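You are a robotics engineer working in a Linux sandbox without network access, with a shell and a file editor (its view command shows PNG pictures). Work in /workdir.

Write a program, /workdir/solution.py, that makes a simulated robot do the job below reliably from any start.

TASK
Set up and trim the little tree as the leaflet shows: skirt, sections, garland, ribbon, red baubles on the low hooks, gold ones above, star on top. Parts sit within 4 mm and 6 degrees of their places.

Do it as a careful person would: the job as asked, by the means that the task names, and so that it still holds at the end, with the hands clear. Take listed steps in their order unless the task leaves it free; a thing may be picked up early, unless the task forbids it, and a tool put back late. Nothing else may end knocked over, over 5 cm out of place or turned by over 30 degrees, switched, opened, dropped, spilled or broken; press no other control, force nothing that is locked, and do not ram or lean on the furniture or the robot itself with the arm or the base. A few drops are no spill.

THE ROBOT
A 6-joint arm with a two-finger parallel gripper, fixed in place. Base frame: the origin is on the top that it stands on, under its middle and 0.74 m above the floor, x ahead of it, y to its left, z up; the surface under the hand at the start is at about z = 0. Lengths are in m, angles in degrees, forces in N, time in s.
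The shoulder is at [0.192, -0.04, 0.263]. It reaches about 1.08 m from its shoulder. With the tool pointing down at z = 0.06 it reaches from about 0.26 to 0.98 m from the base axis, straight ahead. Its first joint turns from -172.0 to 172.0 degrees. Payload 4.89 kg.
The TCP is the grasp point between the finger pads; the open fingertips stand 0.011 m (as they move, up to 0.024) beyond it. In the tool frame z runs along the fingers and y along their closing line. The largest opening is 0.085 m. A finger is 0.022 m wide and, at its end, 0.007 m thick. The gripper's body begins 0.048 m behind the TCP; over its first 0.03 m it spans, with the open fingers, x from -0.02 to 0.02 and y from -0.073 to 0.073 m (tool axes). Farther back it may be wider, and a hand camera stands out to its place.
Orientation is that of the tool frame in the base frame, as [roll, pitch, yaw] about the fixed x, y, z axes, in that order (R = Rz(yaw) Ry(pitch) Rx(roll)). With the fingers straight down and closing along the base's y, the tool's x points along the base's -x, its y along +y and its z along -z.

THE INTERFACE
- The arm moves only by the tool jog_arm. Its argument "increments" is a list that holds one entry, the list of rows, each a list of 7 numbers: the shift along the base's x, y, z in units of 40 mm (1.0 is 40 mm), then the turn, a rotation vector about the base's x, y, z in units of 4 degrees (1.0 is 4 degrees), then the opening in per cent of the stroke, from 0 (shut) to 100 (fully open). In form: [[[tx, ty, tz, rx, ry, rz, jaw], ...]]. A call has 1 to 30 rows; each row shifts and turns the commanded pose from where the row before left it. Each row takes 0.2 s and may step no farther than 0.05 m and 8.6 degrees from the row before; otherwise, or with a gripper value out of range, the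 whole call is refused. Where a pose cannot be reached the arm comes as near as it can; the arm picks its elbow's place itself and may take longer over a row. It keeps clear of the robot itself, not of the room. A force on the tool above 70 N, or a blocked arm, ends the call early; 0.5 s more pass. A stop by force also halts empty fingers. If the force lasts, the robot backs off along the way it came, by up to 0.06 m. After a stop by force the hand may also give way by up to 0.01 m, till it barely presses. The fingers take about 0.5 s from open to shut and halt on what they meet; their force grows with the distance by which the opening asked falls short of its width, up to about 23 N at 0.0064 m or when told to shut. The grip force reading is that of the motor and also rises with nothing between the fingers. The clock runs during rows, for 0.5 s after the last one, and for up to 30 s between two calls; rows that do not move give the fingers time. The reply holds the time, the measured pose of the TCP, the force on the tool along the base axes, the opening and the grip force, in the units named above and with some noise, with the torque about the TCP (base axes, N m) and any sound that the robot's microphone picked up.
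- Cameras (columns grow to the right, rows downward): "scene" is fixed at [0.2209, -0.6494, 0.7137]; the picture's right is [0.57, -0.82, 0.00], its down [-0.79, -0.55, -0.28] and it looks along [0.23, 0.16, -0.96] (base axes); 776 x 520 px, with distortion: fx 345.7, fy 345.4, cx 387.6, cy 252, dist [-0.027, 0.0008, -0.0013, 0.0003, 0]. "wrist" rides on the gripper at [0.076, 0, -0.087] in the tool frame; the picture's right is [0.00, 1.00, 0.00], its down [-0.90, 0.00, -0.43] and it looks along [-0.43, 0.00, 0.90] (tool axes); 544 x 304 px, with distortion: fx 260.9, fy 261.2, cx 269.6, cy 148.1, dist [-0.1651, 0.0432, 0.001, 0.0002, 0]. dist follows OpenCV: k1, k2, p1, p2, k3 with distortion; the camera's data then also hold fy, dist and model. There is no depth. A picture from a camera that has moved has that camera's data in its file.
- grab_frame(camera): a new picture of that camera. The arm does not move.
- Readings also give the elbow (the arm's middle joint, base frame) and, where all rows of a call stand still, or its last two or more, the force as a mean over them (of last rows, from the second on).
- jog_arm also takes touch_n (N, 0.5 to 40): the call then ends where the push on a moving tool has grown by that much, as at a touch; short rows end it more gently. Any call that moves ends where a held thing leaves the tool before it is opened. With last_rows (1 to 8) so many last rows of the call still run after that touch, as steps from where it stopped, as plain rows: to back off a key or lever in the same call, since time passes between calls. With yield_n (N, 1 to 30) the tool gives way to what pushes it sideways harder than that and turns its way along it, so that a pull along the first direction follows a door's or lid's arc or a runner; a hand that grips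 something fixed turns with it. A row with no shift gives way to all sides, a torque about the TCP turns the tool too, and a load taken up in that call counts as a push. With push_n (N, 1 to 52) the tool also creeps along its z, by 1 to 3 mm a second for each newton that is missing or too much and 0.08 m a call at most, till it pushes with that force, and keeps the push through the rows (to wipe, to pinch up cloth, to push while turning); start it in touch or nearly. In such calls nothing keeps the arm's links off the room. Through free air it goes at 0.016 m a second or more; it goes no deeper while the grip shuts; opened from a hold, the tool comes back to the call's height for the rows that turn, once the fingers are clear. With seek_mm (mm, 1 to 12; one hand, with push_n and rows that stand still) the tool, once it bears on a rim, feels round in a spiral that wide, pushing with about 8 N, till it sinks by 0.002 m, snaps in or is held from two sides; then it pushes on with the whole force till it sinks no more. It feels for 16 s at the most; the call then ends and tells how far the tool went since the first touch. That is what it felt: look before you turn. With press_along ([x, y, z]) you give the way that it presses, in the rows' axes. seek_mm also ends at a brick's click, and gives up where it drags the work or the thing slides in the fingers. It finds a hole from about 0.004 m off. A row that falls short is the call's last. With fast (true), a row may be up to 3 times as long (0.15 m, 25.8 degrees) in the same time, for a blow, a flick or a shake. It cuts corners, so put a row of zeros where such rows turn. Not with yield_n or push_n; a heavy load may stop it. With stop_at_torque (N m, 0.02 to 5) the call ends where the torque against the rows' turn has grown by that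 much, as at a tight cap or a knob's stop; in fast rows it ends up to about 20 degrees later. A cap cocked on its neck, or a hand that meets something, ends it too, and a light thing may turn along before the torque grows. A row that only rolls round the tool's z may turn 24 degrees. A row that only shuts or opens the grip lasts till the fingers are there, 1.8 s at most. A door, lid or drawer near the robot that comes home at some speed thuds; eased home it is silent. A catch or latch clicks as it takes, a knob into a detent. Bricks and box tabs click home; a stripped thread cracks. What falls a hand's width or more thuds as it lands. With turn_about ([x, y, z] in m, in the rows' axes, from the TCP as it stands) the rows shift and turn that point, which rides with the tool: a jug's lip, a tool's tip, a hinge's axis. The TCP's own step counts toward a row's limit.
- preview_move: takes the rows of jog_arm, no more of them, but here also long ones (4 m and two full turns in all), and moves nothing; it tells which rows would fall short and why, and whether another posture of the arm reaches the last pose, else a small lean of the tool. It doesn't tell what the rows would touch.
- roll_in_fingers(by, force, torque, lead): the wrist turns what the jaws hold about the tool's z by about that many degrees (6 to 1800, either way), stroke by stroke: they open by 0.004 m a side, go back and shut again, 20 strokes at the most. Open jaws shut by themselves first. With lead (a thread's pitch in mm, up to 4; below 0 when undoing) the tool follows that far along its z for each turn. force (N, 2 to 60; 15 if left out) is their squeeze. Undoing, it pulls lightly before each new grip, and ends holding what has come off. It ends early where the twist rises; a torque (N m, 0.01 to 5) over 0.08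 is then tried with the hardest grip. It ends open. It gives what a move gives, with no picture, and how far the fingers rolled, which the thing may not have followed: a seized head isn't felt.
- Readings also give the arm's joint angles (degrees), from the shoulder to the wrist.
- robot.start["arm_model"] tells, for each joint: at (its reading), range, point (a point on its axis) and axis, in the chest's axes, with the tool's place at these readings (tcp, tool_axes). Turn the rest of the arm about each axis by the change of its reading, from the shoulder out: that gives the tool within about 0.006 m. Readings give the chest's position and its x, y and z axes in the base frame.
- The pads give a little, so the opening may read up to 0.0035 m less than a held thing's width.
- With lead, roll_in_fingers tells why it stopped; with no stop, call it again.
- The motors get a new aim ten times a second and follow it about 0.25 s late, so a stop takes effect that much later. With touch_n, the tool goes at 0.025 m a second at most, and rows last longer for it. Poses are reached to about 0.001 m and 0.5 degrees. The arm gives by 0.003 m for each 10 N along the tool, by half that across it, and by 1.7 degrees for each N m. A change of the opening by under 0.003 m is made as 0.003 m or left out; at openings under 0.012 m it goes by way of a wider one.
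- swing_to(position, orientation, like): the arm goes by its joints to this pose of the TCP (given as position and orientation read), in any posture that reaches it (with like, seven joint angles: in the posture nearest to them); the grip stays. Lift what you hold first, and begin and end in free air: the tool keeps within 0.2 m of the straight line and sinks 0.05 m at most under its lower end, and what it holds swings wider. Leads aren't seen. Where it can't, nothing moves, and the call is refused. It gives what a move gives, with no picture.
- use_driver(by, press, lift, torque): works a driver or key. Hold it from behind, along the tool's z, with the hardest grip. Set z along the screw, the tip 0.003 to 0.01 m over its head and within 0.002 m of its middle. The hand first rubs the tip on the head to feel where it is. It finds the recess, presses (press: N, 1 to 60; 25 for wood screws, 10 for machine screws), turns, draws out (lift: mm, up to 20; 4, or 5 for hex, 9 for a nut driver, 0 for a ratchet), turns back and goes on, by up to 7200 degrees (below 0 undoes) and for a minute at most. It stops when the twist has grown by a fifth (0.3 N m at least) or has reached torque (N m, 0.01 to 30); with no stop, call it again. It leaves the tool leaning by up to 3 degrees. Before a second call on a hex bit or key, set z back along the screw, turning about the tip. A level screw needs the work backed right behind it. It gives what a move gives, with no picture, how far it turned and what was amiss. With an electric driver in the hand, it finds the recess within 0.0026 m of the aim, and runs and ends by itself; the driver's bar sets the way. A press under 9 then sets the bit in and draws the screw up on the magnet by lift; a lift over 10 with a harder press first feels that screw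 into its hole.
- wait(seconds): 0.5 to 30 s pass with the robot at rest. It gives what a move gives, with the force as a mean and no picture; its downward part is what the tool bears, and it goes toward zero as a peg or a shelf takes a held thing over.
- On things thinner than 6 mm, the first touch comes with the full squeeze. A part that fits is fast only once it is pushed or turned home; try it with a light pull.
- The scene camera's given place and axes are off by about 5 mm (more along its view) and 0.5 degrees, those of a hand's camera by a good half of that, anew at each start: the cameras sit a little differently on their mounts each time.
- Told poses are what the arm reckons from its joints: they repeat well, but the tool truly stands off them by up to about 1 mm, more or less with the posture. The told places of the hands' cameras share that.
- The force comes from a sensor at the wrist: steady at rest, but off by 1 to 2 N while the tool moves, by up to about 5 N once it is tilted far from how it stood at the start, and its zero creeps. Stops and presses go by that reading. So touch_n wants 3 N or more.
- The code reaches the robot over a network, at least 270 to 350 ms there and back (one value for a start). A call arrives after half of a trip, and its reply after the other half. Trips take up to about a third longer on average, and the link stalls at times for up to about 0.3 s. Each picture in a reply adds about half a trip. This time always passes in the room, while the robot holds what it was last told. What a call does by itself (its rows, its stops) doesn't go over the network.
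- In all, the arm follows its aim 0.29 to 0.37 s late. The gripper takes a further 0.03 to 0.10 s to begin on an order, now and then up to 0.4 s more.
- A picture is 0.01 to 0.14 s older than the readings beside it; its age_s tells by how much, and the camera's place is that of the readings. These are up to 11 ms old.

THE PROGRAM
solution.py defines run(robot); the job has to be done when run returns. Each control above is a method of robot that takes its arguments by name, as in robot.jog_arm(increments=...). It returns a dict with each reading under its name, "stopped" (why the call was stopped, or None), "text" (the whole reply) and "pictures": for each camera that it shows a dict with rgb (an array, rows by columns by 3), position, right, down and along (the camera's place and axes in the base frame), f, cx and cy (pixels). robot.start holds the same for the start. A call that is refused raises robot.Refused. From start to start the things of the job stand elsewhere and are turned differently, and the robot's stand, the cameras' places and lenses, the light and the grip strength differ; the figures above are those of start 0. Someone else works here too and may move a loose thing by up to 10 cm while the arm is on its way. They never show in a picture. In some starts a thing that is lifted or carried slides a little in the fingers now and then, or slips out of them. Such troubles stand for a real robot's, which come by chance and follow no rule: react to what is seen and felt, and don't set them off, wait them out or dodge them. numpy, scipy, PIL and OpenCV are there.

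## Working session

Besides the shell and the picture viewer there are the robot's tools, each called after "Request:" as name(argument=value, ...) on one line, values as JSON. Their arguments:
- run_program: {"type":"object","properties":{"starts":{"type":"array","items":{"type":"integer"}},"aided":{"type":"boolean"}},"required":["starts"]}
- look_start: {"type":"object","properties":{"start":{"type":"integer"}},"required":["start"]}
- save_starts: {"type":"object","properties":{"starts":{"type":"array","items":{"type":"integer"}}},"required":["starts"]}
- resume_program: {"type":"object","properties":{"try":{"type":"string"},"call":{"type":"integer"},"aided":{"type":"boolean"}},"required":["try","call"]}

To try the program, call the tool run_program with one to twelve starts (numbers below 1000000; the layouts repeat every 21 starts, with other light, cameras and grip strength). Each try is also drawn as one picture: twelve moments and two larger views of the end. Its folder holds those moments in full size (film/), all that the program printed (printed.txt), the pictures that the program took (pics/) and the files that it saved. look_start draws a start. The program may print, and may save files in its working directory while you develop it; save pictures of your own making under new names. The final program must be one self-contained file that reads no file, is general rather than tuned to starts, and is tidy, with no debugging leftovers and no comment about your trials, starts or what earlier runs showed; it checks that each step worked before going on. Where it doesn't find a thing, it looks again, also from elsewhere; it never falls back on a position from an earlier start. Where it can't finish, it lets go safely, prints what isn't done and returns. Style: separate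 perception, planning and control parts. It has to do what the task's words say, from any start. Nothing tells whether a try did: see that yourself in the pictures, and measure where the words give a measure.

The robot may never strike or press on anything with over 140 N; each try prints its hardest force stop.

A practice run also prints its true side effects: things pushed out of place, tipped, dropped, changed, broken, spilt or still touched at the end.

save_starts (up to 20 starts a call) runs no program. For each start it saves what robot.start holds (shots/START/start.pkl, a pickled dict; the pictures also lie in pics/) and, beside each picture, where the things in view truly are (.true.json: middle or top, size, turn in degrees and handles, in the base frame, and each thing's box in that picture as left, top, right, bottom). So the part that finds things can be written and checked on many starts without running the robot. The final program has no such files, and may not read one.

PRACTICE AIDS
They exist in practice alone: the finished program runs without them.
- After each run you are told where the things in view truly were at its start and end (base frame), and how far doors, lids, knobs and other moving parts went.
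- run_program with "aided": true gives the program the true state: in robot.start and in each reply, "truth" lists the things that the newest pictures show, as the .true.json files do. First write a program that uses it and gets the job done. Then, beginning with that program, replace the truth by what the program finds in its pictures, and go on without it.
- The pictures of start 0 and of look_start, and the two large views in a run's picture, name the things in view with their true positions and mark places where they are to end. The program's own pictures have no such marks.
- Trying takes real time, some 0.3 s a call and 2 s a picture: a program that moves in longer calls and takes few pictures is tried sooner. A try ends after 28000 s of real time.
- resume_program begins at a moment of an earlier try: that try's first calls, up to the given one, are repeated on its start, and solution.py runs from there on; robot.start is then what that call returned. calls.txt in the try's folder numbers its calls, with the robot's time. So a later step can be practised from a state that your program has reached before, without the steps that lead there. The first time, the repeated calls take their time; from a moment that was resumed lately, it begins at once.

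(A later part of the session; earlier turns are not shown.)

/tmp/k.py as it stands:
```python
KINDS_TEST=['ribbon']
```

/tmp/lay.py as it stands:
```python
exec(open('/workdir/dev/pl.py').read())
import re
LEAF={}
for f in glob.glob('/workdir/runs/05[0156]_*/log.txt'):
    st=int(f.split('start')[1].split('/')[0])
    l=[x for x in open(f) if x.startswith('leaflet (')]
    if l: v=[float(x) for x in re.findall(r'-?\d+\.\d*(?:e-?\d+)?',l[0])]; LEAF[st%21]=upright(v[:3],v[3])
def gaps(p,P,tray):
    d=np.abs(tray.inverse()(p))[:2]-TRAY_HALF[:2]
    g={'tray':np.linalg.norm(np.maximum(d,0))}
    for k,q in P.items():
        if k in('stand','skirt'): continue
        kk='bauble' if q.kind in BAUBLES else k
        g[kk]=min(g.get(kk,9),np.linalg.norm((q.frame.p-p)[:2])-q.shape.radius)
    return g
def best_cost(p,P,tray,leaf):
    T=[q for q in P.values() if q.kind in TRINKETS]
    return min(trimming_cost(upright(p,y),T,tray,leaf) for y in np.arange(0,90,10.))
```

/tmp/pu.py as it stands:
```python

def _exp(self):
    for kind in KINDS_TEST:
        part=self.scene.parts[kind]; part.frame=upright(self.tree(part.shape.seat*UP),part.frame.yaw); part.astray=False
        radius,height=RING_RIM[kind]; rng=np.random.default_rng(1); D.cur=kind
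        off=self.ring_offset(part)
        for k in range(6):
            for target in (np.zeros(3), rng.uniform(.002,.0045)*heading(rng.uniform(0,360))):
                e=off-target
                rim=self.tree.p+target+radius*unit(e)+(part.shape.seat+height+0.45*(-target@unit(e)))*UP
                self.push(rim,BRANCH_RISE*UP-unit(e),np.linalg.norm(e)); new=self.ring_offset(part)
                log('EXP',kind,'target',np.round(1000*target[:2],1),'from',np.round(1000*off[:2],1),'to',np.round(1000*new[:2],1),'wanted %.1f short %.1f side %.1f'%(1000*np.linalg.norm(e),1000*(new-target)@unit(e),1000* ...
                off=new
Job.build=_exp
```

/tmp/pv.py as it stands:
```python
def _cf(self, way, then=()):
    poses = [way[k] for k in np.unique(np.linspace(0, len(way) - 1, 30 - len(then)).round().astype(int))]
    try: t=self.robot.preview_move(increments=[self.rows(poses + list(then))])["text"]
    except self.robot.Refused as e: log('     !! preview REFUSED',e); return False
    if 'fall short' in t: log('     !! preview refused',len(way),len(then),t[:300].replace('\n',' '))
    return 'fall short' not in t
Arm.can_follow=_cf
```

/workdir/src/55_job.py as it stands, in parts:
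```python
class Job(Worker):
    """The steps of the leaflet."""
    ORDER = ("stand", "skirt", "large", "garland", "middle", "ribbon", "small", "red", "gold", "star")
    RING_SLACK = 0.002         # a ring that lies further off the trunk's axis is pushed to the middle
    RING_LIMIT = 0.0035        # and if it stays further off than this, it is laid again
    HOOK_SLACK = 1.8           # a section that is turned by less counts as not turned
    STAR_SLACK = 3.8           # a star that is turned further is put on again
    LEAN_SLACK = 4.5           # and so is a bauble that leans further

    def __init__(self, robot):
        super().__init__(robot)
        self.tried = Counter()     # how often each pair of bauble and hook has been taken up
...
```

```bash
cd /workdir && cat dev/x.py; cat /tmp/t37.py; cat /tmp/t38.py
```

```text
# ---- dev instrumentation ----
import pickle, sys, time, traceback
_log=open('log.txt','w')
def log(*a): _log.write(' '.join(map(str,a))+'\n'); _log.flush()
_print=print
def print(*a): log('PRINT',*a); _print(*a)
np.set_printoptions(precision=4,suppress=True,linewidth=220)
ZC={'large':0.0465,'middle':0.0435,'small':0.0495,'garland':0.005,'red':0.028,'gold':0.028,'skirt':0.022,'ribbon':0.009,'star':0.039,'stand':0.047}
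class D: n=0; job=None; truth=[]; seen={}; final={}
def _err(kind,frame):
    if kind in ('fallen star','distant star'): kind='star'
    if kind in ('fallen ball','distant ball','loop') and D.truth:
        c=frame(0.028*UP); t=min([t for t in D.truth if 'mini' in t['name']] or D.truth,key=lambda t:np.linalg.norm(t['centre']-c))
        return 'err %.0f %.0f %.0f tilt %.0f/%.0f'%(*(1000*(c-t['centre'])),frame.tilt,t['tilt'])
    if kind not in ZC or not D.truth: return ''
    c=frame(ZC[kind]*UP); T=sorted([t for t in D.truth if kind in t['name'].split()],key=lambda t:np.linalg.norm(t['centre']-c))
    if not T: return 'unseen'
    t=T[0]; return 'err %.0f %.0f %.0f y%.0f tilt %.0f/%.0f'%(*(1000*(c-t['centre'])),wrap(frame.yaw-t['yaw'],KINDS[kind].period or 1e-9),frame.tilt,t['tilt'])
def _picture(self):
    r=self.robot.grab_frame(camera='wrist'); d=dict(r['pictures']['wrist']); l=self.reading; j=D.job
    st=[f.name for f in traceback.extract_stack() if f.name not in ('_picture','look','look_at','look_from','look_round','close_up','<listcomp>','<genexpr>','<lambda>','wrapped')][-2:]
    D.truth=r.get('truth') or []
    d.update(truth=D.truth,tcp=l['position'],ori=l['orientation'],gap=l['finger_gap'],held=(j.grip.held.p,j.grip.held.R) if j.carried else None,carried=j.carried and j.carried.name,
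        mount=(j.camera.mount.p,j.camera.mount.R),white=j.camera.white,tray=j.scene.tray and (j.scene.tray.p,j.scene.tray.R),
        parts={n:(p.kind,p.frame and p.frame.p,p.frame and p.frame.R,p.fitted) for n,p in j.scene.parts.items()})
    D.n+=1; tag=f'p{D.n:03d}_{D.cur}_'+'_'.join(st); pickle.dump(d,open(tag+'.pkl','wb')); log('  #',tag,'t',l['t'],'hand',np.round(self.pose.p,3),np.round(hand_angles(self.pose)))
    for t in D.truth:
        if 'bauble' in t['name']: continue
        o=D.seen.get(t['name']); c=np.array([*t['centre'],t['yaw']]); D.seen[t['name']]=c
        if o is not None and (np.linalg.norm((o-c)[:3])>0.0025 or abs(wrap((o-c)[3]))>2.5) and D.cur not in t['name']: log('   !! MOVED',tag,t['name'],np.round((c-o)*[1e3,1e3,1e3,1]),t.get('tilt'))
    for t in D.truth:
        if 'bauble' in t['name'] and t['centre'][2]>0.045 and D.cur in ('star','final'): D.final[(t['name'],round(t['centre'][0],2),round(t['centre'][1],2))]=t['tilt']
    return r['pictures']['wrist']
Arm.picture=_picture; D.cur='survey'
def _wrap(owner,name,after=None,before=None):
    f=owner[name] if isinstance(owner,dict) else getattr(owner,name)
    def wrapped(*a,**k):
        if before: before(*a,**k)
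        r=f(*a,**k)
        if after: after(r,*a,**k)
        return r
    if isinstance(owner,dict): owner[name]=wrapped
    else: setattr(owner,name,wrapped)
G=globals()
def _conv(r,fix,kind):
    if fix is None: log('     fix',kind,'None'); return
    key=(id(fix),fix.hits)
    if D.__dict__.get('last')==key: return
    D.last=key; inhand=D.job.carried is not None and D.job.carried.kind==kind
    f=D.job.arm.pose@fix.frame if inhand else fix.frame
    ch=''
    if inhand: d=D.job.grip.hand@fix.frame; ch='change %s %s'%(np.round(1000*d.p,1),np.round(Rotation.from_matrix(d.R).as_rotvec(degrees=True),1))
    log('     fix',kind,'OK' if r else '!!NO','%.2f/%.0f'%(fix.share,fix.sought),np.round(f.p,4),'yaw %.1f tilt %.1f'%(f.yaw,f.tilt),_err(kind,f),ch)
_wrap(G,'convincing',_conv)
_wrap(G,'calibrate',lambda r,s:log('mount',D.job.camera.mount.p,Rotation.from_matrix(D.job.camera.mount.R).as_rotvec(degrees=True),'share %.2f'%r,_err('stand',s[0][0].frame)))
_wrap(G,'find_leaflet',lambda r,v:log('leaflet',r and (r.p,r.yaw)))
_wrap(G,'measure_hanging',lambda r,v,k,h:log('     hung %.2f'%r.share,np.round(1000*(h.inverse()@r.frame)([0,0,0.014])-[0,0,14],1),'lat %.1f'%np.degrees((h.inverse()@r.frame).R[0,2]),_err(k,r.frame)))
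def _cur(name): D.cur=name.split()[0]; log('==',name,'t',D.job.arm.reading['t'],'cpu %.0f'%time.process_time())
_wrap(Job,'fit',before=lambda s,k:_cur(k)); _wrap(Job,'stand_back',before=lambda s:_cur('final')); _wrap(Job,'shift',before=lambda s,p,e:log('NOTE shift',p.name))
_wrap(Job,'ring_offset',lambda r,s,p:log('   ring off',np.round(1000*r,1)))
_wrap(Worker,'push',before=lambda s,p,d,l:log('NOTE push',D.cur,'%.1f'%(1000*l)))
_wrap(Worker,'check_hold',before=lambda s:s.carried and s.arm.gap<EMPTY_GAP and log('NOTE slip at',s.arm.pose.p,'from',s.origin.p))
_wrap(Worker,'choose_grip',lambda r,s,p,*a:log('   grip',p.name,'None') if r is None else log('   grip',p.name,np.round(hand_angles(r[0].hand)),'world',np.round(hand_angles(p.frame@r[0].hand))))
def _jog(r,s,poses,**o):
    l=s.reading
    if not r or o: log('     jog',o,'t',l['t'],l['position'],'left',np.round(1000*(poses[-1].p-s.pose.p),1),'F',l['wrist_force'],'gap',l['finger_gap'],str(l['stopped'])[:70])
_wrap(Arm,'jog',_jog)
_wrap(Arm,'can_follow',lambda r,s,p,*a: r or log('     !! preview refused',np.round(p[-1].p,3)))
_wrap(Job,'__init__',lambda r,s,robot:setattr(D,'job',s))
_run=run
def run(robot):
    try: _run(robot)
    except Exception: log(traceback.format_exc()); raise
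    finally: log('FINAL bauble tilts',list(D.final.values())); log('END t',D.job.arm.reading['t'],'cpu %.0f'%time.process_time())
_wrap(G,'measure_lean',lambda r,v,k,h:log('NOTE lean' if abs(r)>3 else '     lean','%.1f'%r,_err(k,h)))
_wrap(Arm,'grip',lambda r,s,o: o==0 and log('     shut to',s.gap))
exec(open('/tmp/lay.py').read())
def scene_of(i,p=None):
    P,tray=layout(i); s=Scene(); s.tray=tray; s.leaflet=LEAF[i]
    for k,q in P.items(): s.parts[k].frame=q.frame
    if p is not None: s.parts['stand'].frame=upright([*p,0])
    return s
if sys.argv[1]=='a':
    rng=np.random.default_rng(0)
    for i in (14,14,14,14,19,19,19,2,2,6,9,10):
        s=scene_of(i); p=s.parts['stand'].frame.p*[1,1,0]+rng.normal(size=3)*[.0015,.0015,0]
        print(i,'%.1f'%site_cost(p,s),flush=True)
else:
    for i,p in ((19,(0.306,-0.405)),(10,(0.198,-0.54)),(14,(0.237,-0.512)),(19,(0.304,-0.385))):
        s=scene_of(i,p); t=time.time(); q=better_site(s); print(i,p,q,q is not None and '%.3f %.1f'%(np.linalg.norm(q[:2]-p),site_cost(q,s)),'%.0fs'%(time.time()-t),flush=True)
import glob,pickle,numpy as np,os,sys
for run in sorted(glob.glob('/workdir/runs/05[0156]_*')+glob.glob('/workdir/runs/061_*')):
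    fs=sorted(glob.glob(run+'/p*.pkl')); H={'ribbon':{}, 'garland':{},'skirt':{}}; L=None
    for f in fs:
        tr=pickle.load(open(f,'rb')).get('truth') or []; ph=os.path.basename(f).split('_')[1]
        for t in tr:
            if 'stand' in t['name'] or ('large' in t['name'] and abs(t['centre'][2]-.117)<.002): L=np.array(t['centre'])
        for t in tr:
            for k,z in (('ribbon',.184),('garland',.1095),('skirt',.023)):
                if k in t['name'] and abs(t['centre'][2]-z)<.004 and L is not None and np.linalg.norm((t['centre']-L)[:2])<.02: H[k][ph]=1000*np.linalg.norm((t['centre']-L)[:2])
    print(run.split('/')[-1].ljust(14),' | '.join(k[:3]+' '+' '.join('%.1f'%v for p,v in H[k].items() if p in ('skirt','garland','middle','ribbon','small','red','gold','final') and (k=='ribbon' or p in (k,'middle','final'))) for k in H))
```

```bash
cd /workdir && python3 dev/rs.py 061_start1 44 && echo "KINDS_TEST=['garland']" > /tmp/k.py && dev/mk.sh dev/x.py dev/state.py /tmp/pv.py /tmp/pu.py /tmp/k.py; cat /tmp/lay.py | head -20
```

```text
p044_garland_centre_ring_ring_offset.pkl resume at call 182 ['183', '468.9', 's', 'grab_frame']
exec(open('/workdir/dev/pl.py').read())
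import re
LEAF={}
for f in glob.glob('/workdir/runs/05[0156]_*/log.txt'):
    st=int(f.split('start')[1].split('/')[0])
    l=[x for x in open(f) if x.startswith('leaflet (')]
    if l: v=[float(x) for x in re.findall(r'-?\d+\.\d*(?:e-?\d+)?',l[0])]; LEAF[st%21]=upright(v[:3],v[3])
def gaps(p,P,tray):
    d=np.abs(tray.inverse()(p))[:2]-TRAY_HALF[:2]
    g={'tray':np.linalg.norm(np.maximum(d,0))}
    for k,q in P.items():
        if k in('stand','skirt'): continue
        kk='bauble' if q.kind in BAUBLES else k
        g[kk]=min(g.get(kk,9),np.linalg.norm((q.frame.p-p)[:2])-q.shape.radius)
    return g
def best_cost(p,P,tray,leaf):
    T=[q for q in P.values() if q.kind in TRINKETS]
    return min(trimming_cost(upright(p,y),T,tray,leaf) for y in np.arange(0,90,10.))
```

Request:
resume_program(try="061_start1", call=182, aided=true)

```text
start 1: the program ran to its end; ended at 869 s after 154 calls; force stops 0; side effects: none; picture: runs/063_start1/film.png
truly, at the start (base frame, m): little tree stand middle [0.313, -0.498, 0.047], turned 68.0 degrees; mini red bauble middle [0.255, -0.326, 0.034], turned 88.0 degrees; mini red bauble middle [0.257, -0.281, 0.034], turned 88.0 degrees; large tree section middle [0.304, -0.911, 0.047], turned 99.0 degrees; mini red bauble middle [0.259, -0.235, 0.034], turned 88.0 degrees; mini red bauble middle [0.26, -0.189, 0.034], turned 88.0 degrees; small tree section middle [0.456, -0.054, 0.05], turned 88.0 degrees; mini gold bauble middle [0.209, -0.325, 0.034], turned 88.0 degrees; mini gold bauble middle [0.211, -0.279, 0.034], turned 88.0 degrees; wired bead garland middle [0.231, -0.659, 0.005], turned 91.0 degrees; mini gold bauble middle [0.213, -0.233, 0.034], turned 88.0 degrees; mini gold bauble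 middle [0.214, -0.187, 0.034], turned 88.0 degrees; middle tree section middle [0.43, -0.266, 0.044], turned 90.0 degrees; wired ribbon hoop middle [0.293, -0.023, 0.009], turned 82.0 degrees; star topper middle [0.239, -0.138, 0.049], turned 88.0 degrees; little tree skirt middle [0.408, -0.669, 0.022], turned 91.0 degrees
truly, at the end (base frame, m): little tree stand middle [0.272, -0.483, 0.047], turned 69.0 degrees; mini red bauble middle [0.255, -0.326, 0.034], turned 88.0 degrees; mini red bauble middle [0.257, -0.281, 0.034], turned 88.0 degrees; large tree section middle [0.272, -0.483, 0.117], turned 100.0 degrees; mini red bauble middle [0.259, -0.235, 0.034], turned 88.0 degrees; mini red bauble middle [0.26, -0.189, 0.034], turned 88.0 degrees; small tree section middle [0.456, -0.054, 0.05], turned 88.0 degrees; mini gold bauble middle [0.209, -0.325, 0.034], turned 88.0 degrees; mini gold bauble middle [0.211, -0.279, 0.034], turned 88.0 degrees; wired bead garland middle [0.267, -0.483, 0.11], turned 175.0 degrees; mini gold bauble middle [0.213, -0.233, 0.034], turned 88.0 degrees; mini gold bauble middle [0.214, -0.187, 0.034], turned 88.0 degrees; middle tree section middle [0.43, -0.266, 0.044], turned 90.0 degrees; wired ribbon hoop middle [0.293, -0.023, 0.009], turned 82.0 degrees; star topper middle [0.239, -0.138, 0.049], turned 88.0 degrees; little tree skirt middle [0.272, -0.482, 0.023], turned 85.0 degrees
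Not in place: middle section, small section, garland, ribbon, red bauble 1, red bauble 2, red bauble 3, red bauble 4, gold bauble 1, gold bauble 2, gold bauble 3, gold bauble 4, star.
```

```bash
cd /workdir && ls runs | tail -2; grep -E "EXP|!!" runs/063_start1/log.txt; cat dev/pl.py | head -20; python3 /tmp/t37.py b
```

```text
062_start1
063_start1
EXP garland target [0. 0.] from [ 0.3 -0.5] to [ 0.2 -0.8] wanted 0.6 short 0.8 side 0.3
EXP garland target [ 3.1 -1. ] from [ 0.2 -0.8] to [ 2.5 -1. ] wanted 2.9 short 0.7 side -0.0
EXP garland target [0. 0.] from [ 2.5 -1. ] to [ 0.3 -0.2] wanted 2.7 short 0.4 side 0.0
EXP garland target [ 2.2 -0.7] from [ 0.3 -0.2] to [ 2.5 -1. ] wanted 2.0 short -0.3 side -0.2
EXP garland target [0. 0.] from [ 2.5 -1. ] to [ 1.3 -0.8] wanted 2.7 short 1.5 side 0.2
EXP garland target [-2.5  1.3] from [ 1.3 -0.8] to [-1.1  0.7] wanted 4.3 short 1.5 side -0.2
EXP garland target [0. 0.] from [-1.1  0.7] to [ 0.2 -0.1] wanted 1.3 short -0.3 side 0.0
EXP garland target [-3.4  2.2] from [ 0.2 -0.1] to [-2.5  1.7] wanted 4.3 short 1.0 side -0.1
EXP garland target [0. 0.] from [-2.5  1.7] to [ 0.9 -0.8] wanted 3.0 short -1.2 side -0.2
EXP garland target [3.3 0.6] from [ 0.9 -0.8] to [ 2.1 -0.1] wanted 2.8 short 1.4 side 0.0
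EXP garland target [0. 0.] from [ 2.1 -0.1] to [ 0.5 -0.1] wanted 2.1 short 0.5 side 0.1
EXP garland target [-3.8 -0.9] from [ 0.5 -0.1] to [-3.8 -1.2] wanted 4.3 short -0.1 side 0.2
exec(open('/workdir/dev/lib.py').read())
import sys,time
sys.path.insert(0,'/workdir/dev')
import sheet as _sh
RUNS=['011_start1','013_start0','013_start4','013_start13','013_start14']
def files(run,pat): return sorted(glob.glob(f'/workdir/runs/{run}/p*{pat}*.pkl'))
def mkview(f,cam):
    d=pickle.load(open(f,'rb'))
    hand=Frame(np.array(d['tcp']),Rotation.from_euler('xyz',d['ori'],degrees=True).as_matrix())
    v=View(d,hand,d['gap'],cam); v.name=f.split('/')[-1][:-4]; v.gap=d['gap']
    v.parts={n:Part(n,k,None if p is None else Frame(p,R),fitted=ft) for n,(k,p,R,ft) in d.get('parts',{}).items()}
    v.held=None if d.get('held') is None else Frame(*d['held'])
    v.truth=d.get('truth') or []
    return v
def draw(v,items,scale=2,mask=False,gamma=0.8):
    im=(255*(v.data['rgb'][:,:,::-1]/255.)**gamma).astype(np.uint8)
    if mask: im[np.isnan(v.cues[0])]=im[np.isnan(v.cues[0])]//2+np.array([100,0,100],np.uint8)
    im=cv2.resize(im,None,fx=scale,fy=scale,interpolation=cv2.INTER_CUBIC)
    for o,f in items:
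        g=v.eye.inverse()@f; _,px,_=v.contour(o,g.p,g.R)
19 (0.306, -0.405) [ 0.328  -0.4431  0.    ] 0.044 33.7 110s
10 (0.198, -0.54) [ 0.2759 -0.495   0.    ] 0.090 26.3 136s
14 (0.237, -0.512) [ 0.281 -0.512  0.   ] 0.044 38.6 101s
19 (0.304, -0.385) [ 0.349  -0.4629  0.    ] 0.090 24.4 142s
```

```bash
cd /workdir && sed -i 's/    RING_SLACK = 0.002         # a ring/    RING_SLACK = 0.0016        # a ring/' src/55_job.py && grep -n "RING_SLACK =" src/55_job.py && dev/mk.sh && cat src/00_head.py src/10_geom.py
```

```text
6:    RING_SLACK = 0.0016        # a ring that lies further off the trunk's axis is pushed to the middle
"""Sets up and trims the little tree in the leaflet's order.

The file has four parts: the geometry of the robot and the kit, perception (wrist camera),
planning (reach and clearance) and control (the arm and the steps of the job).
Lengths are in metres and angles in degrees, in the base frame unless stated otherwise.
"""
from collections import Counter
from contextlib import suppress
from copy import copy
from dataclasses import dataclass, field, replace
from functools import cache, partial, reduce
from itertools import compress, islice, product

import cv2
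import numpy as np
from scipy import ndimage
from scipy.spatial.transform import Rotation, Slerp


# ======================================================================================
# Geometry
# ======================================================================================

UP = np.array([0.0, 0.0, 1.0])


def heading(angle):
    """Level unit vector(s) at this angle from the x axis."""
    a = np.radians(angle)
    return np.stack([np.cos(a), np.sin(a), np.zeros_like(a)], -1)


def bearing(v):
    return float(np.degrees(np.arctan2(v[1], v[0])))


def wrap(angle, period=360.0):
    return (angle + period / 2) % period - period / 2


def unit(v):
    return v / np.linalg.norm(v, axis=-1, keepdims=True)


def spin(angle):
    """Rotation about the vertical."""
    return np.column_stack([heading(angle), heading(angle + 90), UP])


def turn(vector):
    """Rotation given as a vector in degrees."""
    return Rotation.from_rotvec(vector, degrees=True).as_matrix()


@dataclass(frozen=True)
class Frame:
    """A rigid placement. A part's frame has its origin at its foot and z along its axis."""
    p: np.ndarray
    R: np.ndarray = field(default_factory=lambda: np.eye(3))

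    def __call__(self, points):
        return np.asarray(points, float) @ self.R.T + self.p

    def __matmul__(self, other):
        return Frame(self(other.p), self.R @ other.R)

    def inverse(self):
        return Frame(-self.R.T @ self.p, self.R.T)

    def shifted(self, by):
        return Frame(self.p + by, self.R)

    def raised(self, by):
        return self.shifted(by * UP)

    def backed(self, by):
        return self.shifted(-by * self.R[:, 2])

    @property
    def yaw(self):
        return bearing(self.R[:, 0])

    @property
    def tilt(self):
        return float(np.degrees(np.arccos(np.clip(self.R[2, 2], -1, 1))))

    @property
    def on_table(self):
        return self.tilt < 0.1 and abs(self.p[2]) < 2e-4


def upright(p, yaw=0.0):
    return Frame(np.array(p, float), spin(yaw))


def turned(R):
    return Frame(np.zeros(3), R)


def stacked(frames):
    return np.array([f.p for f in frames]), np.array([f.R for f in frames])


def all_round(count):
    """Directions spread evenly over the sphere."""
    k = np.arange(count)
    z = 1 - (2 * k + 1) / count
    return np.sqrt(1 - z * z)[:, None] * heading(137.5 * k) + z[:, None] * UP


def hand_turns(yaw, lean, roll):
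    return Rotation.from_euler("ZYX", np.stack([yaw, lean, roll + 180.0], -1), degrees=True).as_matrix()


def hand_pose(p, yaw, lean=0.0, roll=0.0):
    """The hand with its camera towards yaw. It leans to the camera's side if lean > 0; roll is about its x."""
    return Frame(np.array(p, float), hand_turns(yaw, lean, roll))


def hand_angles(pose):
    """Yaw, lean and roll as hand_pose takes them."""
    lean = float(np.degrees(np.arcsin(np.clip(-pose.R[2, 0], -1, 1))))
    rest = hand_pose(pose.p, pose.yaw, lean).R.T @ pose.R
    return pose.yaw, lean, float(np.degrees(np.arctan2(rest[2, 1], rest[1, 1])))


# --- The robot ---

SHOULDER = np.array([0.06, 0.0, 0.263])          # on the first joint's axis
UPPER_ARM, FOREARM, WRIST_OFFSET, WRIST_LINK, TOOL_LENGTH = 0.425, 0.392, 0.134, 0.1, 0.242
JOINT_LOW = np.array([-150.0, -94.0, 10.0, -64.0, 18.0, -177.0])
JOINT_HIGH = np.array([64.0, 109.0, 160.0, 269.0, 150.0, 177.0])
MAST = np.array([-0.0875, -0.1667])
PLATE = upright([0.013, -0.04, 0.0845]), np.array([0.1395, 0.177, 0.0185])       # that the arm stands on: middle and half size
COLUMN = np.array([[*SHOULDER[:2], z, 0.075] for z in (0.12, 0.17, 0.22, 0.28)])
STROKE, EMPTY_GAP = 0.085, 0.0008
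CAMERA_AT = np.array([0.076, 0.0, -0.087])       # in the tool frame
CAMERA_LOOKS = np.array([-0.43, 0.0, 0.903])
WORK_LOW, WORK_HIGH = np.array([-0.1, -1.15]), np.array([0.7, 0.25])     # the part of the table top that is searched


def fingertip(gap):
    """How far the fingertips stand beyond the TCP at this opening."""
    return float(np.sqrt(0.057 ** 2 - (gap / 2 - 0.0052) ** 2) - 0.0327)


def finger_blocks(gap):
    """The corners, in the tool frame, of blocks that cover what the wrist camera sees of the fingers."""
    g, tip = gap / 2, fingertip(gap)
    pad = [(x, g + y, tip - z) for x in (-0.011, 0.011)
           for y, z in ((0, 0), (0.007, 0), (0, 0.038), (0.014, 0.038), (0.013, 0.012))]
    knuckle = [(x, g + y, tip - z) for x in (-0.019, 0.019)
               for y, z in ((0.001, 0.038), (0.013, 0.036), (0.001, 0.052), (0.013, 0.052))]
    knuckle += [(x, y, -0.062) for x in (-0.019, 0.019) for y in (0.007, 0.02)]
    lever = [(x, y, z) for x in (-0.014, 0.014)
             for y, z in ((g + 0.007, tip - 0.037), (g + 0.029, tip - 0.041), (0.07, -0.066 - 0.25 * g), (g + 0.007, -0.07))]
    return [np.array(block) * [1, side, 1] for block in (pad, knuckle, lever) for side in (-1, 1)]


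# --- The kit ---

@dataclass(frozen=True)
class Kind:
    """outline: strokes (r0, z0, r1, z1, half thickness) revolved about the part's axis."""
    outline: tuple
    seat: float = 0.0          # height of its foot on the finished tree
    sleeve: float = 0.0        # how far it slides on to the part below
    middle: float = 0.0        # height of its middle
    period: float = 0.0        # the turn about its axis after which it looks the same; 0 if round
    hook: float = 0.0          # radius of the hooks' notches

    @property
    def radius(self):
        return max(max(r0, r1) + thick for r0, _, r1, _, thick in self.outline)


KINDS = {
    "stand": Kind(((0.048, 0.004, 0.015, 0.018, 0.004), (0, 0.02, 0, 0.06, 0.0095), (0, 0.06, 0, 0.088, 0.0063))),
    "skirt": Kind(((0.082, 0.002, 0.018, 0.024, 0.003), (0.014, 0.026, 0.014, 0.041, 0.003)), 0.001, 0.07, 0.012),
    "large": Kind(((0.012, 0.045, 0.104, 0.008, 0.007), (0, 0.005, 0, 0.064, 0.0097),
                   (0, 0.06, 0, 0.092, 0.0063)), 0.0705, 0.025, 0.02, 90.0, 0.120),
    "garland": Kind(((0.064, 0.005, 0.064, 0.005, 0.005),), 0.104, 0.0, 0.005),
    "middle": Kind(((0.012, 0.039, 0.079, 0.008, 0.007), (0, 0.005, 0, 0.058, 0.0097),
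                    (0, 0.06, 0, 0.086, 0.0063)), 0.1447, 0.025, 0.02, 90.0, 0.095),
    "ribbon": Kind(((0.050, 0.001, 0.044, 0.017, 0.0015),), 0.174, 0.0, 0.009),
    "small": Kind(((0.008, 0.05, 0.052, 0.008, 0.007), (0, 0.005, 0, 0.099, 0.005)), 0.2125, 0.025, 0.02, 360 / 13),
    "red": Kind(((0, 0.014, 0, 0.014, 0.014),), middle=0.014, period=180.0),
    "gold": Kind(((0, 0.014, 0, 0.014, 0.014),), middle=0.014, period=180.0),
    "star": Kind(((0, 0.009, 0, 0.02, 0.009), (0, 0.03, 0, 0.06, 0.006)), 0.294, 0.022, 0.048, 180.0),
}
SECTIONS, RINGS, BAUBLES = ("large", "middle", "small"), ("garland", "ribbon"), ("red", "gold")
TRINKETS = BAUBLES + ("star",)
TIER = {"red": "large", "gold": "middle"}
RING_UNDER = {"middle": "garland", "small": "ribbon"}
HOOK_NOTCH_Z, HOOK_TIP_OUT, HOOK_TIP_Z = 0.0042, 0.014, 0.0145
BALL_RADIUS, LOOP_Z, LOOP_RADIUS = 0.014, 0.044, 0.011
BAUBLE_LYING = Frame(BALL_RADIUS * UP, turn([104, 0, 0])) @ Frame(-BALL_RADIUS * UP)
SMALL_TIPPED = Frame(0.031 * UP, turn([0, -120, 0])) @ Frame(-0.0495 * UP)
RIBBON_SLOPE = 22.0
RIBBON_INVERTED = Frame(0.018 * UP, turn([180, 0, 0]))
RIBBON_ON_EDGE = Frame(0.053 * UP, turn([0, 82, 0])) @ Frame(-0.009 * UP)
RING_RIM = {"garland": (0.069, 0.003), "ribbon": (0.0489, 0.007)}      # radius and height at which a fingertip can push it
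BRANCH_RISE = 0.55         # towards the trunk, at the most, per unit of length
STAR_FACE = Frame(0.048 * UP, turn([0, -90, 0]) @ turn([90, 0, 0]))        # at its centre, with x along the top point
STAR_FACET = np.array([0.030 * heading(0.0), 0.0143 * heading(36.0), 0.007 * UP])      # tip, inner corner and bulge
SLEEVE_RADIUS, SLEEVE_LENGTH = 0.0088, 0.022
STAR_LYING = Frame(np.array([0.0, 0.0, 0.009]), turn([94, 0, 0]))
TRAY_HALF = np.array([0.12, 0.048, 0.005])
POCKETS = [np.array([x, y, 0.006]) for y in (-0.023, 0.023) for x in (-0.092, -0.046, 0.0, 0.046)]      # red, then gold
TRAY_STAR = np.array([0.096, 0.0, 0.010])
LEAFLET_WIDTH, LEAFLET_HEIGHT, LEAFLET_LEAN = 0.42, 0.31, 30.0


@dataclass(eq=False)
class Part:
    name: str
    kind: str
    frame: Frame = None        # None while it is not known where it is
    seat: Frame = None         # its place in the tray's frame, while it is there
    hook: int = None           # the hook that it hangs on
    fitted: bool = False
    astray: bool = False       # it may be some way off its frame, and lie in any way

    @property
    def shape(self):
        return KINDS[self.kind]

    @property
    def middle(self):
        return self.frame(self.shape.middle * UP)

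    @property
    def tipped(self):
        return self.kind in SECTIONS and self.frame.tilt > 60


def hook_notch(section, k):
    """The notch of a section's hook, and the level direction in which the hook points."""
    return section.frame(section.shape.hook * heading(90 * k) + HOOK_NOTCH_Z * UP), heading(section.frame.yaw + 90 * k)


def hung_frame(section, k):
    """A bauble on a hook, with its y pointing inwards."""
    notch, out = hook_notch(section, k)
    return upright(notch - (LOOP_Z + 0.0085) * UP, bearing(out) + 90)


def free_pockets(baubles):
    return [pocket for pocket in POCKETS if not any(np.allclose(part.seat.p, pocket) for part in baubles)]


@cache
def part_extras(kind):
    """Spheres round those features of a part that are not round about its axis."""
    shape = KINDS[kind]
    if shape.hook:
        wire = ((-0.008, 0.007), (0, HOOK_NOTCH_Z), (HOOK_TIP_OUT / 2, 0.0094), (HOOK_TIP_OUT, HOOK_TIP_Z))
        return [(*((shape.hook + out) * heading(a) + z * UP), 0.003) for a in (0, 90, 180, 270) for out, z in wire]
    if kind in BAUBLES:
        wire = [(LOOP_RADIUS * np.cos(a), 0, LOOP_Z + LOOP_RADIUS * np.sin(a), 0.002) for a in np.arange(8) * np.pi / 4]
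        return wire + [(0, 0, LOOP_Z, 0.005)]
    if kind == "star":
        return [(*STAR_FACE(r * heading(a)), thick) for a in range(0, 360, 72) for r, thick in ((0.028, 0.002), (0.017, 0.005))]
    return []


@cache
def part_spheres(kind):
    """Spheres in a part's own frame that cover it."""
    spheres = []
    for (r0, z0, r1, z1, thick), t in product(KINDS[kind].outline, (0.0, 0.5, 1.0)):
        r, z = r0 + t * (r1 - r0), z0 + t * (z1 - z0)
        spheres += [(*(r * heading(a) + z * UP), thick) for a in np.linspace(0, 360, 1 + int(r * 200), False)]
    return np.array(spheres + part_extras(kind))


class Relief:
    """The height of whatever is uppermost on the table."""
    CELL = 0.003

    def __init__(self, parts, tray):
        axes = [np.arange(low, high, self.CELL) for low, high in zip(WORK_LOW, WORK_HIGH)]
        points = np.stack(np.meshgrid(*axes, 0.0, indexing="ij"), -1)[:, :, 0]
        self.top = np.zeros(points.shape[:2])
        if tray is not None:
            self.top[np.all(np.abs(tray.inverse()(points)) < TRAY_HALF, -1)] = 2 * TRAY_HALF[2]
        for part in parts:
            r = np.linalg.norm((points - part.frame.p)[..., :2], axis=-1)
            for r0, z0, r1, z1, thick in part.shape.outline:
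                t = np.clip((r - r0) / (r1 - r0), 0, 1) if r1 != r0 else 1.0
                height = (part.frame.p[2] + z0 + t * (z1 - z0) + thick) * (np.abs(r - r0 - t * (r1 - r0)) < thick + 0.002)
                self.top = np.maximum(self.top, height)

    def __call__(self, points):
        cells = np.clip(np.round((points[..., :2] - WORK_LOW) / self.CELL).astype(int), 0, np.subtract(self.top.shape, 1))
        return self.top[cells[..., 0], cells[..., 1]]
```

```bash
cd /workdir && cat src/20_view.py src/22_outlines.py
```

```text
# ======================================================================================
# Perception
# ======================================================================================

DARK, LIGHT, RED, GOLD = range(4)        # the colour cues of a picture


@dataclass
class Camera:
    """What is known of the wrist camera beyond its data: how it sits on its mount, and its colour cast."""
    mount: Frame = Frame(np.zeros(3))
    white: np.ndarray = None


@dataclass(frozen=True)
class Outline:
    """Points of a thing, in its own frame, at which pictures show an edge or a wire."""
    points: np.ndarray
    tangents: np.ndarray
    inward: np.ndarray     # towards the coloured side; zero where that is on the tangent's left
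    blunt: np.ndarray      # sine of half the angle between the faces that meet there
    radius: np.ndarray     # of the rounded body about the point
    cue: np.ndarray
    wire: np.ndarray       # true where the body is seen as one thin line

    def __add__(self, other):
        return Outline(*map(np.concatenate, zip(vars(self).values(), vars(other).values())))

    def __getitem__(self, which):
        return Outline(*(column[which] for column in vars(self).values()))

    def moved(self, frame):
        return replace(self, points=frame(self.points), tangents=self.tangents @ frame.R.T, inward=self.inward @ frame.R.T)


def edge(points, tangents, cue, radius=0.0, inward=np.zeros(3), blunt=0.0, wire=False):
    points, tangents, inward = np.broadcast_arrays(np.asarray(points, float), unit(np.asarray(tangents, float)), inward)
    inward = unit(inward - np.sum(inward * tangents, 1, keepdims=True) * tangents) if inward.any() else inward
    return Outline(points, tangents, inward, *(np.full(len(points), v) for v in (blunt, radius, cue, wire)))


def line(a, b, count, cue, **options):
    return edge(np.linspace(a, b, 2 * count + 1)[1::2], np.subtract(b, a), cue, **options)


def circle(r, z, count, cue, inward=(0.0, 0.0), **options):
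    """A level circle; inward is given as radius and height."""
    around = np.linspace(0, 360, count, endpoint=False)
    return edge(r * heading(around) + z * UP, heading(around + 90), cue,
                inward=inward[0] * heading(around) + inward[1] * UP, **options)


def both_sides(outline):
    return outline + replace(outline, tangents=-outline.tangents)


def ball(centre, radius, count, cue):
    return edge([centre], all_round(count), cue, radius)


def around(outline, count):
    """An outline repeated evenly about the vertical."""
    return reduce(Outline.__add__, [outline.moved(turned(spin(360 * k / count))) for k in range(count)])


class View:
    """One picture of the wrist camera."""
    CONTRAST = 0.1         # of a cue across an edge that counts as seen

    def __init__(self, picture, hand, gap, camera):
        self.data, self.hand, self.gap, self.camera = picture, hand, gap, camera
        self.told = Frame(np.array(picture["position"], float),
                          np.column_stack([picture[axis] for axis in ("right", "down", "along")]))
        self.rgb = cv2.GaussianBlur(picture["rgb"].astype(np.float32), (0, 0), 0.6)
        if camera.white is None:
            camera.white = self.table_colour()
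        r, g, b = np.moveaxis(self.rgb / camera.white.astype(np.float32), 2, 0)
        light = 0.5 * np.log(r + 60)
        gold = 1.4 * (np.minimum(1.5 * g - 0.5 * r, 2.2 * r - 1.2 * g) - b - 3) / (g + b + 45)
        self.cues = np.stack([-light, light, (r - g) / (r + g + 30), np.maximum(gold, -0.05)])
        self.cues[:, self.finger_mask(gap)] = np.nan

    @property
    def eye(self):
        return self.told @ self.camera.mount

    def table_colour(self):
        """The hue of the pale, unclipped pixels, most of which show the table."""
        pixels = self.rgb.reshape(-1, 3)
        pale = pixels[(pixels.min(1) > 0.6 * pixels.max(1)) & (pixels.max(1) < 248) & (pixels.min(1) > 90)]
        return np.median(pale / pale.mean(1, keepdims=True), 0) if len(pale) > 500 else np.ones(3)

    def finger_mask(self, gap):
        mask = np.zeros(self.rgb.shape[:2], np.uint8)
        for corners in finger_blocks(gap):
            points = (self.eye.inverse() @ self.hand)(corners)
            cv2.fillConvexPoly(mask, cv2.convexHull(np.round(self.pixels(points)).astype(np.int32)), 1)
        return cv2.dilate(mask, np.ones((3, 3), np.uint8)) > 0

    def without(self, parts):
        """The same view with the balls of these baubles blanked out."""
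        mask = np.zeros(self.rgb.shape[:2], np.uint8)
        for part in parts:
            points = self.eye.inverse()(part.middle + (BALL_RADIUS + 0.002) * all_round(60))
            if points[:, 2].min() > 0.02:
                cv2.fillConvexPoly(mask, cv2.convexHull(np.round(self.pixels(points)).astype(np.int32)), 1)
        view = copy(self)
        view.cues = np.where(mask, np.nan, self.cues)
        return view

    def pixels(self, points):
        """Where points, given in the camera's frame, appear."""
        data = self.data
        k1, k2, p1, p2, k3 = data.get("dist", np.zeros(5))
        depth = np.maximum(points[..., 2], 1e-3)
        x, y = points[..., 0] / depth, points[..., 1] / depth
        r2 = np.minimum(x * x + y * y, 3.0)
        scale = 1 + r2 * (k1 + r2 * (k2 + r2 * k3))
        u = x * scale + 2 * p1 * x * y + p2 * (r2 + 2 * x * x)
        v = y * scale + 2 * p2 * x * y + p1 * (r2 + 2 * y * y)
        return np.stack([data["f"] * u + data["cx"], data.get("fy", data["f"]) * v + data["cy"]], -1)

    def rays(self, pixels):
        """The directions, in the base frame, in which these pixels look."""
        points = np.column_stack([np.zeros((len(pixels), 2)), np.ones(len(pixels))])
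        for _ in range(20):
            points[:, :2] += (pixels - self.pixels(points)) / self.data["f"]
        return unit(points) @ self.eye.R.T

    def sample(self, cue, pixels):
        """Cue values at these pixels; NaN outside the picture and on the fingers."""
        where = [np.broadcast_to(cue, pixels.shape[:-1]), pixels[..., 1], pixels[..., 0]]
        return ndimage.map_coordinates(self.cues, where, order=1, cval=np.nan)

    def contour(self, outline, p, R):
        """For placements in the camera's frame: the contour's points, their pixels, and the outward pixels per metre."""
        back = np.swapaxes(R, -1, -2)
        points = outline.points @ back + p[..., None, :]
        out = np.cross(outline.tangents @ back, points)
        out /= np.linalg.norm(out, axis=-1, keepdims=True) + 1e-12
        facing = np.sum(out * (outline.inward @ back), -1)
        out[facing > 0] *= -1
        points = points + out * np.where(outline.wire, 0, outline.radius)[:, None]
        pixels = self.pixels(points)
        outward = (self.pixels(points + 1e-4 * out) - pixels) / 1e-4 + 1e-9
        pixels[np.abs(facing) < outline.blunt] = -1e4
        return points, pixels, outward

    def contrast(self, outline, pixels, outward, span, shifts):
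        """How well the picture shows each point, compared across span pixels, at these shifts outwards."""
        normals = unit(outward)[..., None, :]
        centres = pixels[..., None, :] + shifts[:, None] * normals
        half_width = (np.linalg.norm(outward, axis=-1) * outline.radius * outline.wire)[..., None]
        across = (half_width + np.asarray(span)[..., None])[..., None] * normals
        inner, outer = (self.sample(outline.cue[:, None], centres + side * across) for side in (-1, 1))
        if not outline.wire.any():
            return inner - outer
        ridge = self.sample(outline.cue[:, None], centres) - np.maximum(inner, outer)
        return np.where(outline.wire[:, None], ridge / np.clip(half_width / 2.5, 0.3, 1), inner - outer)

    def scores(self, outline, p, R, slack):
        """For many placements that may be off by slack: the summed likeness of the points in view, and their number."""
        eye = self.eye
        _, pixels, outward = self.contour(outline, (p - eye.p) @ eye.R, eye.R.T @ R)
        shifts = np.array([-1.2, 0.0, 1.2] if np.any(outline.wire & (outline.radius < 0.002)) else [0.0])
        contrast = self.contrast(outline, pixels, outward, 1.5 + slack * np.linalg.norm(outward, axis=-1), shifts).max(-1)
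        return np.nansum(np.clip(contrast / (2 * self.CONTRAST), -0.5, 1), -1), np.isfinite(contrast).sum(-1)

    def edges(self, outline, frame, reach):
        """Seeks each point's edge across the contour of a thing placed in the camera's frame, within reach pixels."""
        points, pixels, outward = self.contour(outline, frame.p, frame.R)
        shifts = np.arange(-1.5 * reach - 1, 1.5 * reach + 1.1, 0.5)
        contrast = self.contrast(outline, pixels, outward, 1.5, shifts)
        in_view = np.isfinite(contrast[:, np.abs(shifts) <= 1.5]).all(1)
        before, peak, after = contrast[:, :-2], contrast[:, 1:-1], contrast[:, 2:]
        merit = np.where((peak > before) & (peak >= after), peak, 0) * np.exp(-0.5 * (shifts[1:-1] / reach) ** 2)
        best = np.arange(len(points)), merit.argmax(1)
        found = in_view & (merit[best] > 0)
        before, peak, after = before[best][found], peak[best][found], after[best][found]
        shift = shifts[1:-1][best[1]][found] + 0.25 * (after - before) / (2 * peak - before - after)
        normals = unit(outward[found])
        return Edges(frame.inverse()(points[found]), pixels[found] + shift[:, None] * normals, normals,
                     np.tanh(np.maximum(peak / self.CONTRAST - 0.3, 0) / 1.5),
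                     (np.eye(4)[outline.cue] * ~outline.wire[:, None])[found], int(in_view.sum()))


@dataclass(frozen=True)
class Edges:
    points: np.ndarray     # in the thing's frame
    pixels: np.ndarray     # where their edges were found
    normals: np.ndarray
    weights: np.ndarray
    bleeds: np.ndarray     # marks the cue whose bleeding across edges shifts them
    sought: int


def adjust(sightings, placements, doubt, reach, start=0.0):
    """Fits outlines to pictures.

    sightings are pairs of view and outline; placements(x) gives the frame of each in its camera.
    doubt tells how far each unknown may be from zero. Returns the unknowns, and for each sighting
    how many points were found in their places and how many were in view.
    """
    n, bleeding = len(doubt), 0.5
    x = np.append(start / doubt, np.zeros(4))

    def misses(x):
        return np.concatenate([np.sum((view.pixels(frame(e.points)) - e.pixels) * e.normals, 1) + e.bleeds @ x[n:] * bleeding
                               for (view, _), frame, e in zip(sightings, placements(x[:n] * doubt), edges)])

    for reach in np.append(np.geomspace(max(reach, 1.5), 1.5, 4), 1.5):
        edges = [view.edges(outline, frame, reach) for (view, outline), frame in zip(sightings, placements(x[:n] * doubt))]
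        miss, strength = misses(x), np.concatenate([e.weights for e in edges])
        slope = np.column_stack([(misses(x + 0.01 * axis) - miss) / 0.01 for axis in np.eye(len(x))])
        step = np.zeros(len(x))
        for scale in np.geomspace(reach, reach / 3, 5):
            weight = 2 * strength / (1 + ((miss + slope @ step) / scale) ** 2) ** 2
            normal = slope.T @ (weight[:, None] * slope) + np.eye(len(x))
            step = -np.linalg.solve(normal, slope.T @ (weight * miss) + x)
        x = x + step
    hits = np.split(strength * (np.abs(miss + slope @ step) < 1.2), np.cumsum([len(e.weights) for e in edges])[:-1])
    counts = np.array([(hit.sum(), e.sought) for hit, e in zip(hits, edges)])
    return x[:n] * doubt, counts


def nudge(x):
    """A small displacement: three shifts and three turns."""
    return Frame(np.array(x[:3], float), turn(x[3:]))


def hook_outline(shape):
    notch = np.array([shape.hook, 0, HOOK_NOTCH_Z])
    ends = notch + [-0.012, 0, 0.0042], np.array([shape.hook + HOOK_TIP_OUT, 0, HOOK_TIP_Z])
    return line(ends[0], notch, 5, GOLD, radius=0.0013, wire=True) + line(notch, ends[1], 7, GOLD, radius=0.0013, wire=True)


def loop_outline():
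    loop = circle(LOOP_RADIUS, 0.0, 32, GOLD, radius=0.0008, wire=True).moved(Frame(LOOP_Z * UP, turn([90, 0, 0])))
    return loop[loop.points[:, 2] > 0.035]


def whole_star(facet):
    """The outline of one of the star's facets, repeated on both faces of its five points."""
    return around(facet + facet.moved(turned(turn([180, 0, 0]))), 5).moved(STAR_FACE)


def star_outline():
    """Five points with a ridge on either face, on a sleeve."""
    tip, corner, bulge = STAR_FACET
    facet = line(tip, corner, 4, GOLD, inward=-tip, blunt=0.45) + line(tip, bulge, 4, GOLD, inward=-tip, blunt=0.85)
    sleeve = both_sides(line(0.002 * UP, 0.021 * UP, 5, GOLD, radius=0.009)) + circle(0.009, 0.0, 16, GOLD, (-1, 1), blunt=0.707)
    return whole_star(facet) + sleeve


def inside_star(points):
    x, y, z = np.moveaxis(STAR_FACE.inverse()(points), -1, 0)
    folded = np.hypot(x, y)[..., None] * heading(np.abs(wrap(np.degrees(np.arctan2(y, x)), 72))) + np.abs(z)[..., None] * UP
    sleeve = np.interp(points[..., 2], (0, SLEEVE_LENGTH, 0.036), (SLEEVE_RADIUS, SLEEVE_RADIUS, 0.004), 0, 0)
    return (folded @ np.linalg.solve(STAR_FACET, np.ones(3)) < 0.97) | (np.linalg.norm(points[..., :2], axis=-1) < 0.97 * sleeve)


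def close_star_outline(eye):
    """The star as seen from close by, from this point in its frame: also the folds, which may be light on either side."""
    tip, corner, bulge = STAR_FACET
    facet = (line(tip, corner, 4, LIGHT) + line(tip, bulge, 5, LIGHT)
             + line(corner, bulge, 2, LIGHT) + line(corner, -bulge, 1, LIGHT))
    folds = whole_star(facet) + circle(SLEEVE_RADIUS, 0.0, 24, LIGHT) + circle(SLEEVE_RADIUS, SLEEVE_LENGTH, 24, LIGHT)
    outline = both_sides(folds) + star_outline()
    rays = outline.points[:, None] + unit(eye - outline.points)[:, None] * np.arange(0.001, 0.06, 0.001)[:, None]
    return outline[~inside_star(rays).any(1) | (outline.radius > 0)]


def tray_sides():
    """The tray's four sides, each with its upper and lower edge."""
    corners = TRAY_HALF * np.array([(1, 1, 1), (-1, 1, 1), (-1, -1, 1), (1, -1, 1), (1, 1, 1)])
    sides = [line(a + level * UP, b + level * UP, int(np.linalg.norm(b - a) / 0.014), GOLD,
                  inward=-unit((a + b) * [1, 1, 0]) - np.sign(level) * UP, blunt=0.707)
             for a, b in zip(corners, corners[1:]) for level in (-TRAY_HALF[2], TRAY_HALF[2])]
    return reduce(Outline.__add__, sides)


@cache
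def outline_of(kind):
    """The outline by which a thing is measured."""
    if kind == "stand":
        return circle(0.0518, 0.005, 60, DARK, (-1, 0))
    if kind == "skirt":
        return (circle(0.064, 0.0115, 60, DARK, (-1, -0.3), blunt=0.2) + circle(0.0852, 0.003, 40, RED, (-1, 0.4), blunt=0.2)
                + circle(0.0115, 0.044, 20, DARK, (-1, 0)))
    if kind == "garland":
        return both_sides(circle(0.064, 0.005, 47, RED, radius=0.0043))
    if kind == "ribbon":
        return (circle(0.0507, 0.0003, 50, GOLD, (-0.37, 0.93), radius=0.0009)
                + circle(0.0441, 0.0174, 50, GOLD, (0.37, -0.93), radius=0.0009))
    if kind == "small":
        tip = np.array([0.0537, 0, 0.0095])
        return around(edge([tip], heading(np.array([55.0, 90, 125])), DARK, 0.0061)
                      + both_sides(line(tip, tip - [0.002, 0, 0], 2, DARK, radius=0.0044)), 13)
    if kind == "tipped":
        rod = (both_sides(line(0.069 * UP, 0.098 * UP, 10, DARK, radius=0.0047))
               + circle(0.0047, 0.099, 12, DARK, (-1, -1), blunt=0.707))
        return rod + around(line([0.026, 0, 0.05], [0.055, 0, 0.017], 5, DARK, inward=-heading(0.0), blunt=0.95), 20)
    if kind in SECTIONS:
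        return around(hook_outline(KINDS[kind]), 4)
    if kind in BAUBLES:
        return ball_outline(kind) + loop_outline()
    return star_outline()


def ball_outline(kind, count=40):
    return ball(BALL_RADIUS * UP, 0.97 * BALL_RADIUS, count, RED if kind == "red" else GOLD)


def trimmed_outline(section, baubles):
    """A section's hooks, with the balls of these baubles under them."""
    balls = [bulk_of(part.kind).moved(section.frame.inverse() @ hung_frame(section, part.hook)) for part in baubles]
    return reduce(Outline.__add__, balls, outline_of(section.kind))


def tray_outline(baubles):
    """The tray with these baubles in their pockets and the other pockets empty."""
    empty = circle(0.0096, 0.0096 - POCKETS[0][2], 16, DARK, (-1, 0))
    return reduce(Outline.__add__, [empty.moved(Frame(pocket)) for pocket in free_pockets(baubles)]
                  + [bulk_of(part.kind).moved(part.seat) for part in baubles], tray_sides())


@cache
def bulk_of(kind):
    """A rougher outline by which a thing is sought."""
    if kind in SECTIONS:
        return circle({"large": 0.098, "middle": 0.074, "small": 0.047}[kind], 0.012, 37, DARK, (-1, 0))
    if kind == "garland":
        return circle(0.064, 0.005, 31, RED, radius=0.005, wire=True)
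    if kind == "ribbon":
        return circle(0.048, 0.009, 31, GOLD, radius=0.006, wire=True)
    if kind in BAUBLES:
        return ball_outline(kind, 16)
    return (tray_sides() if kind == "tray" else outline_of(kind))[::2]
```

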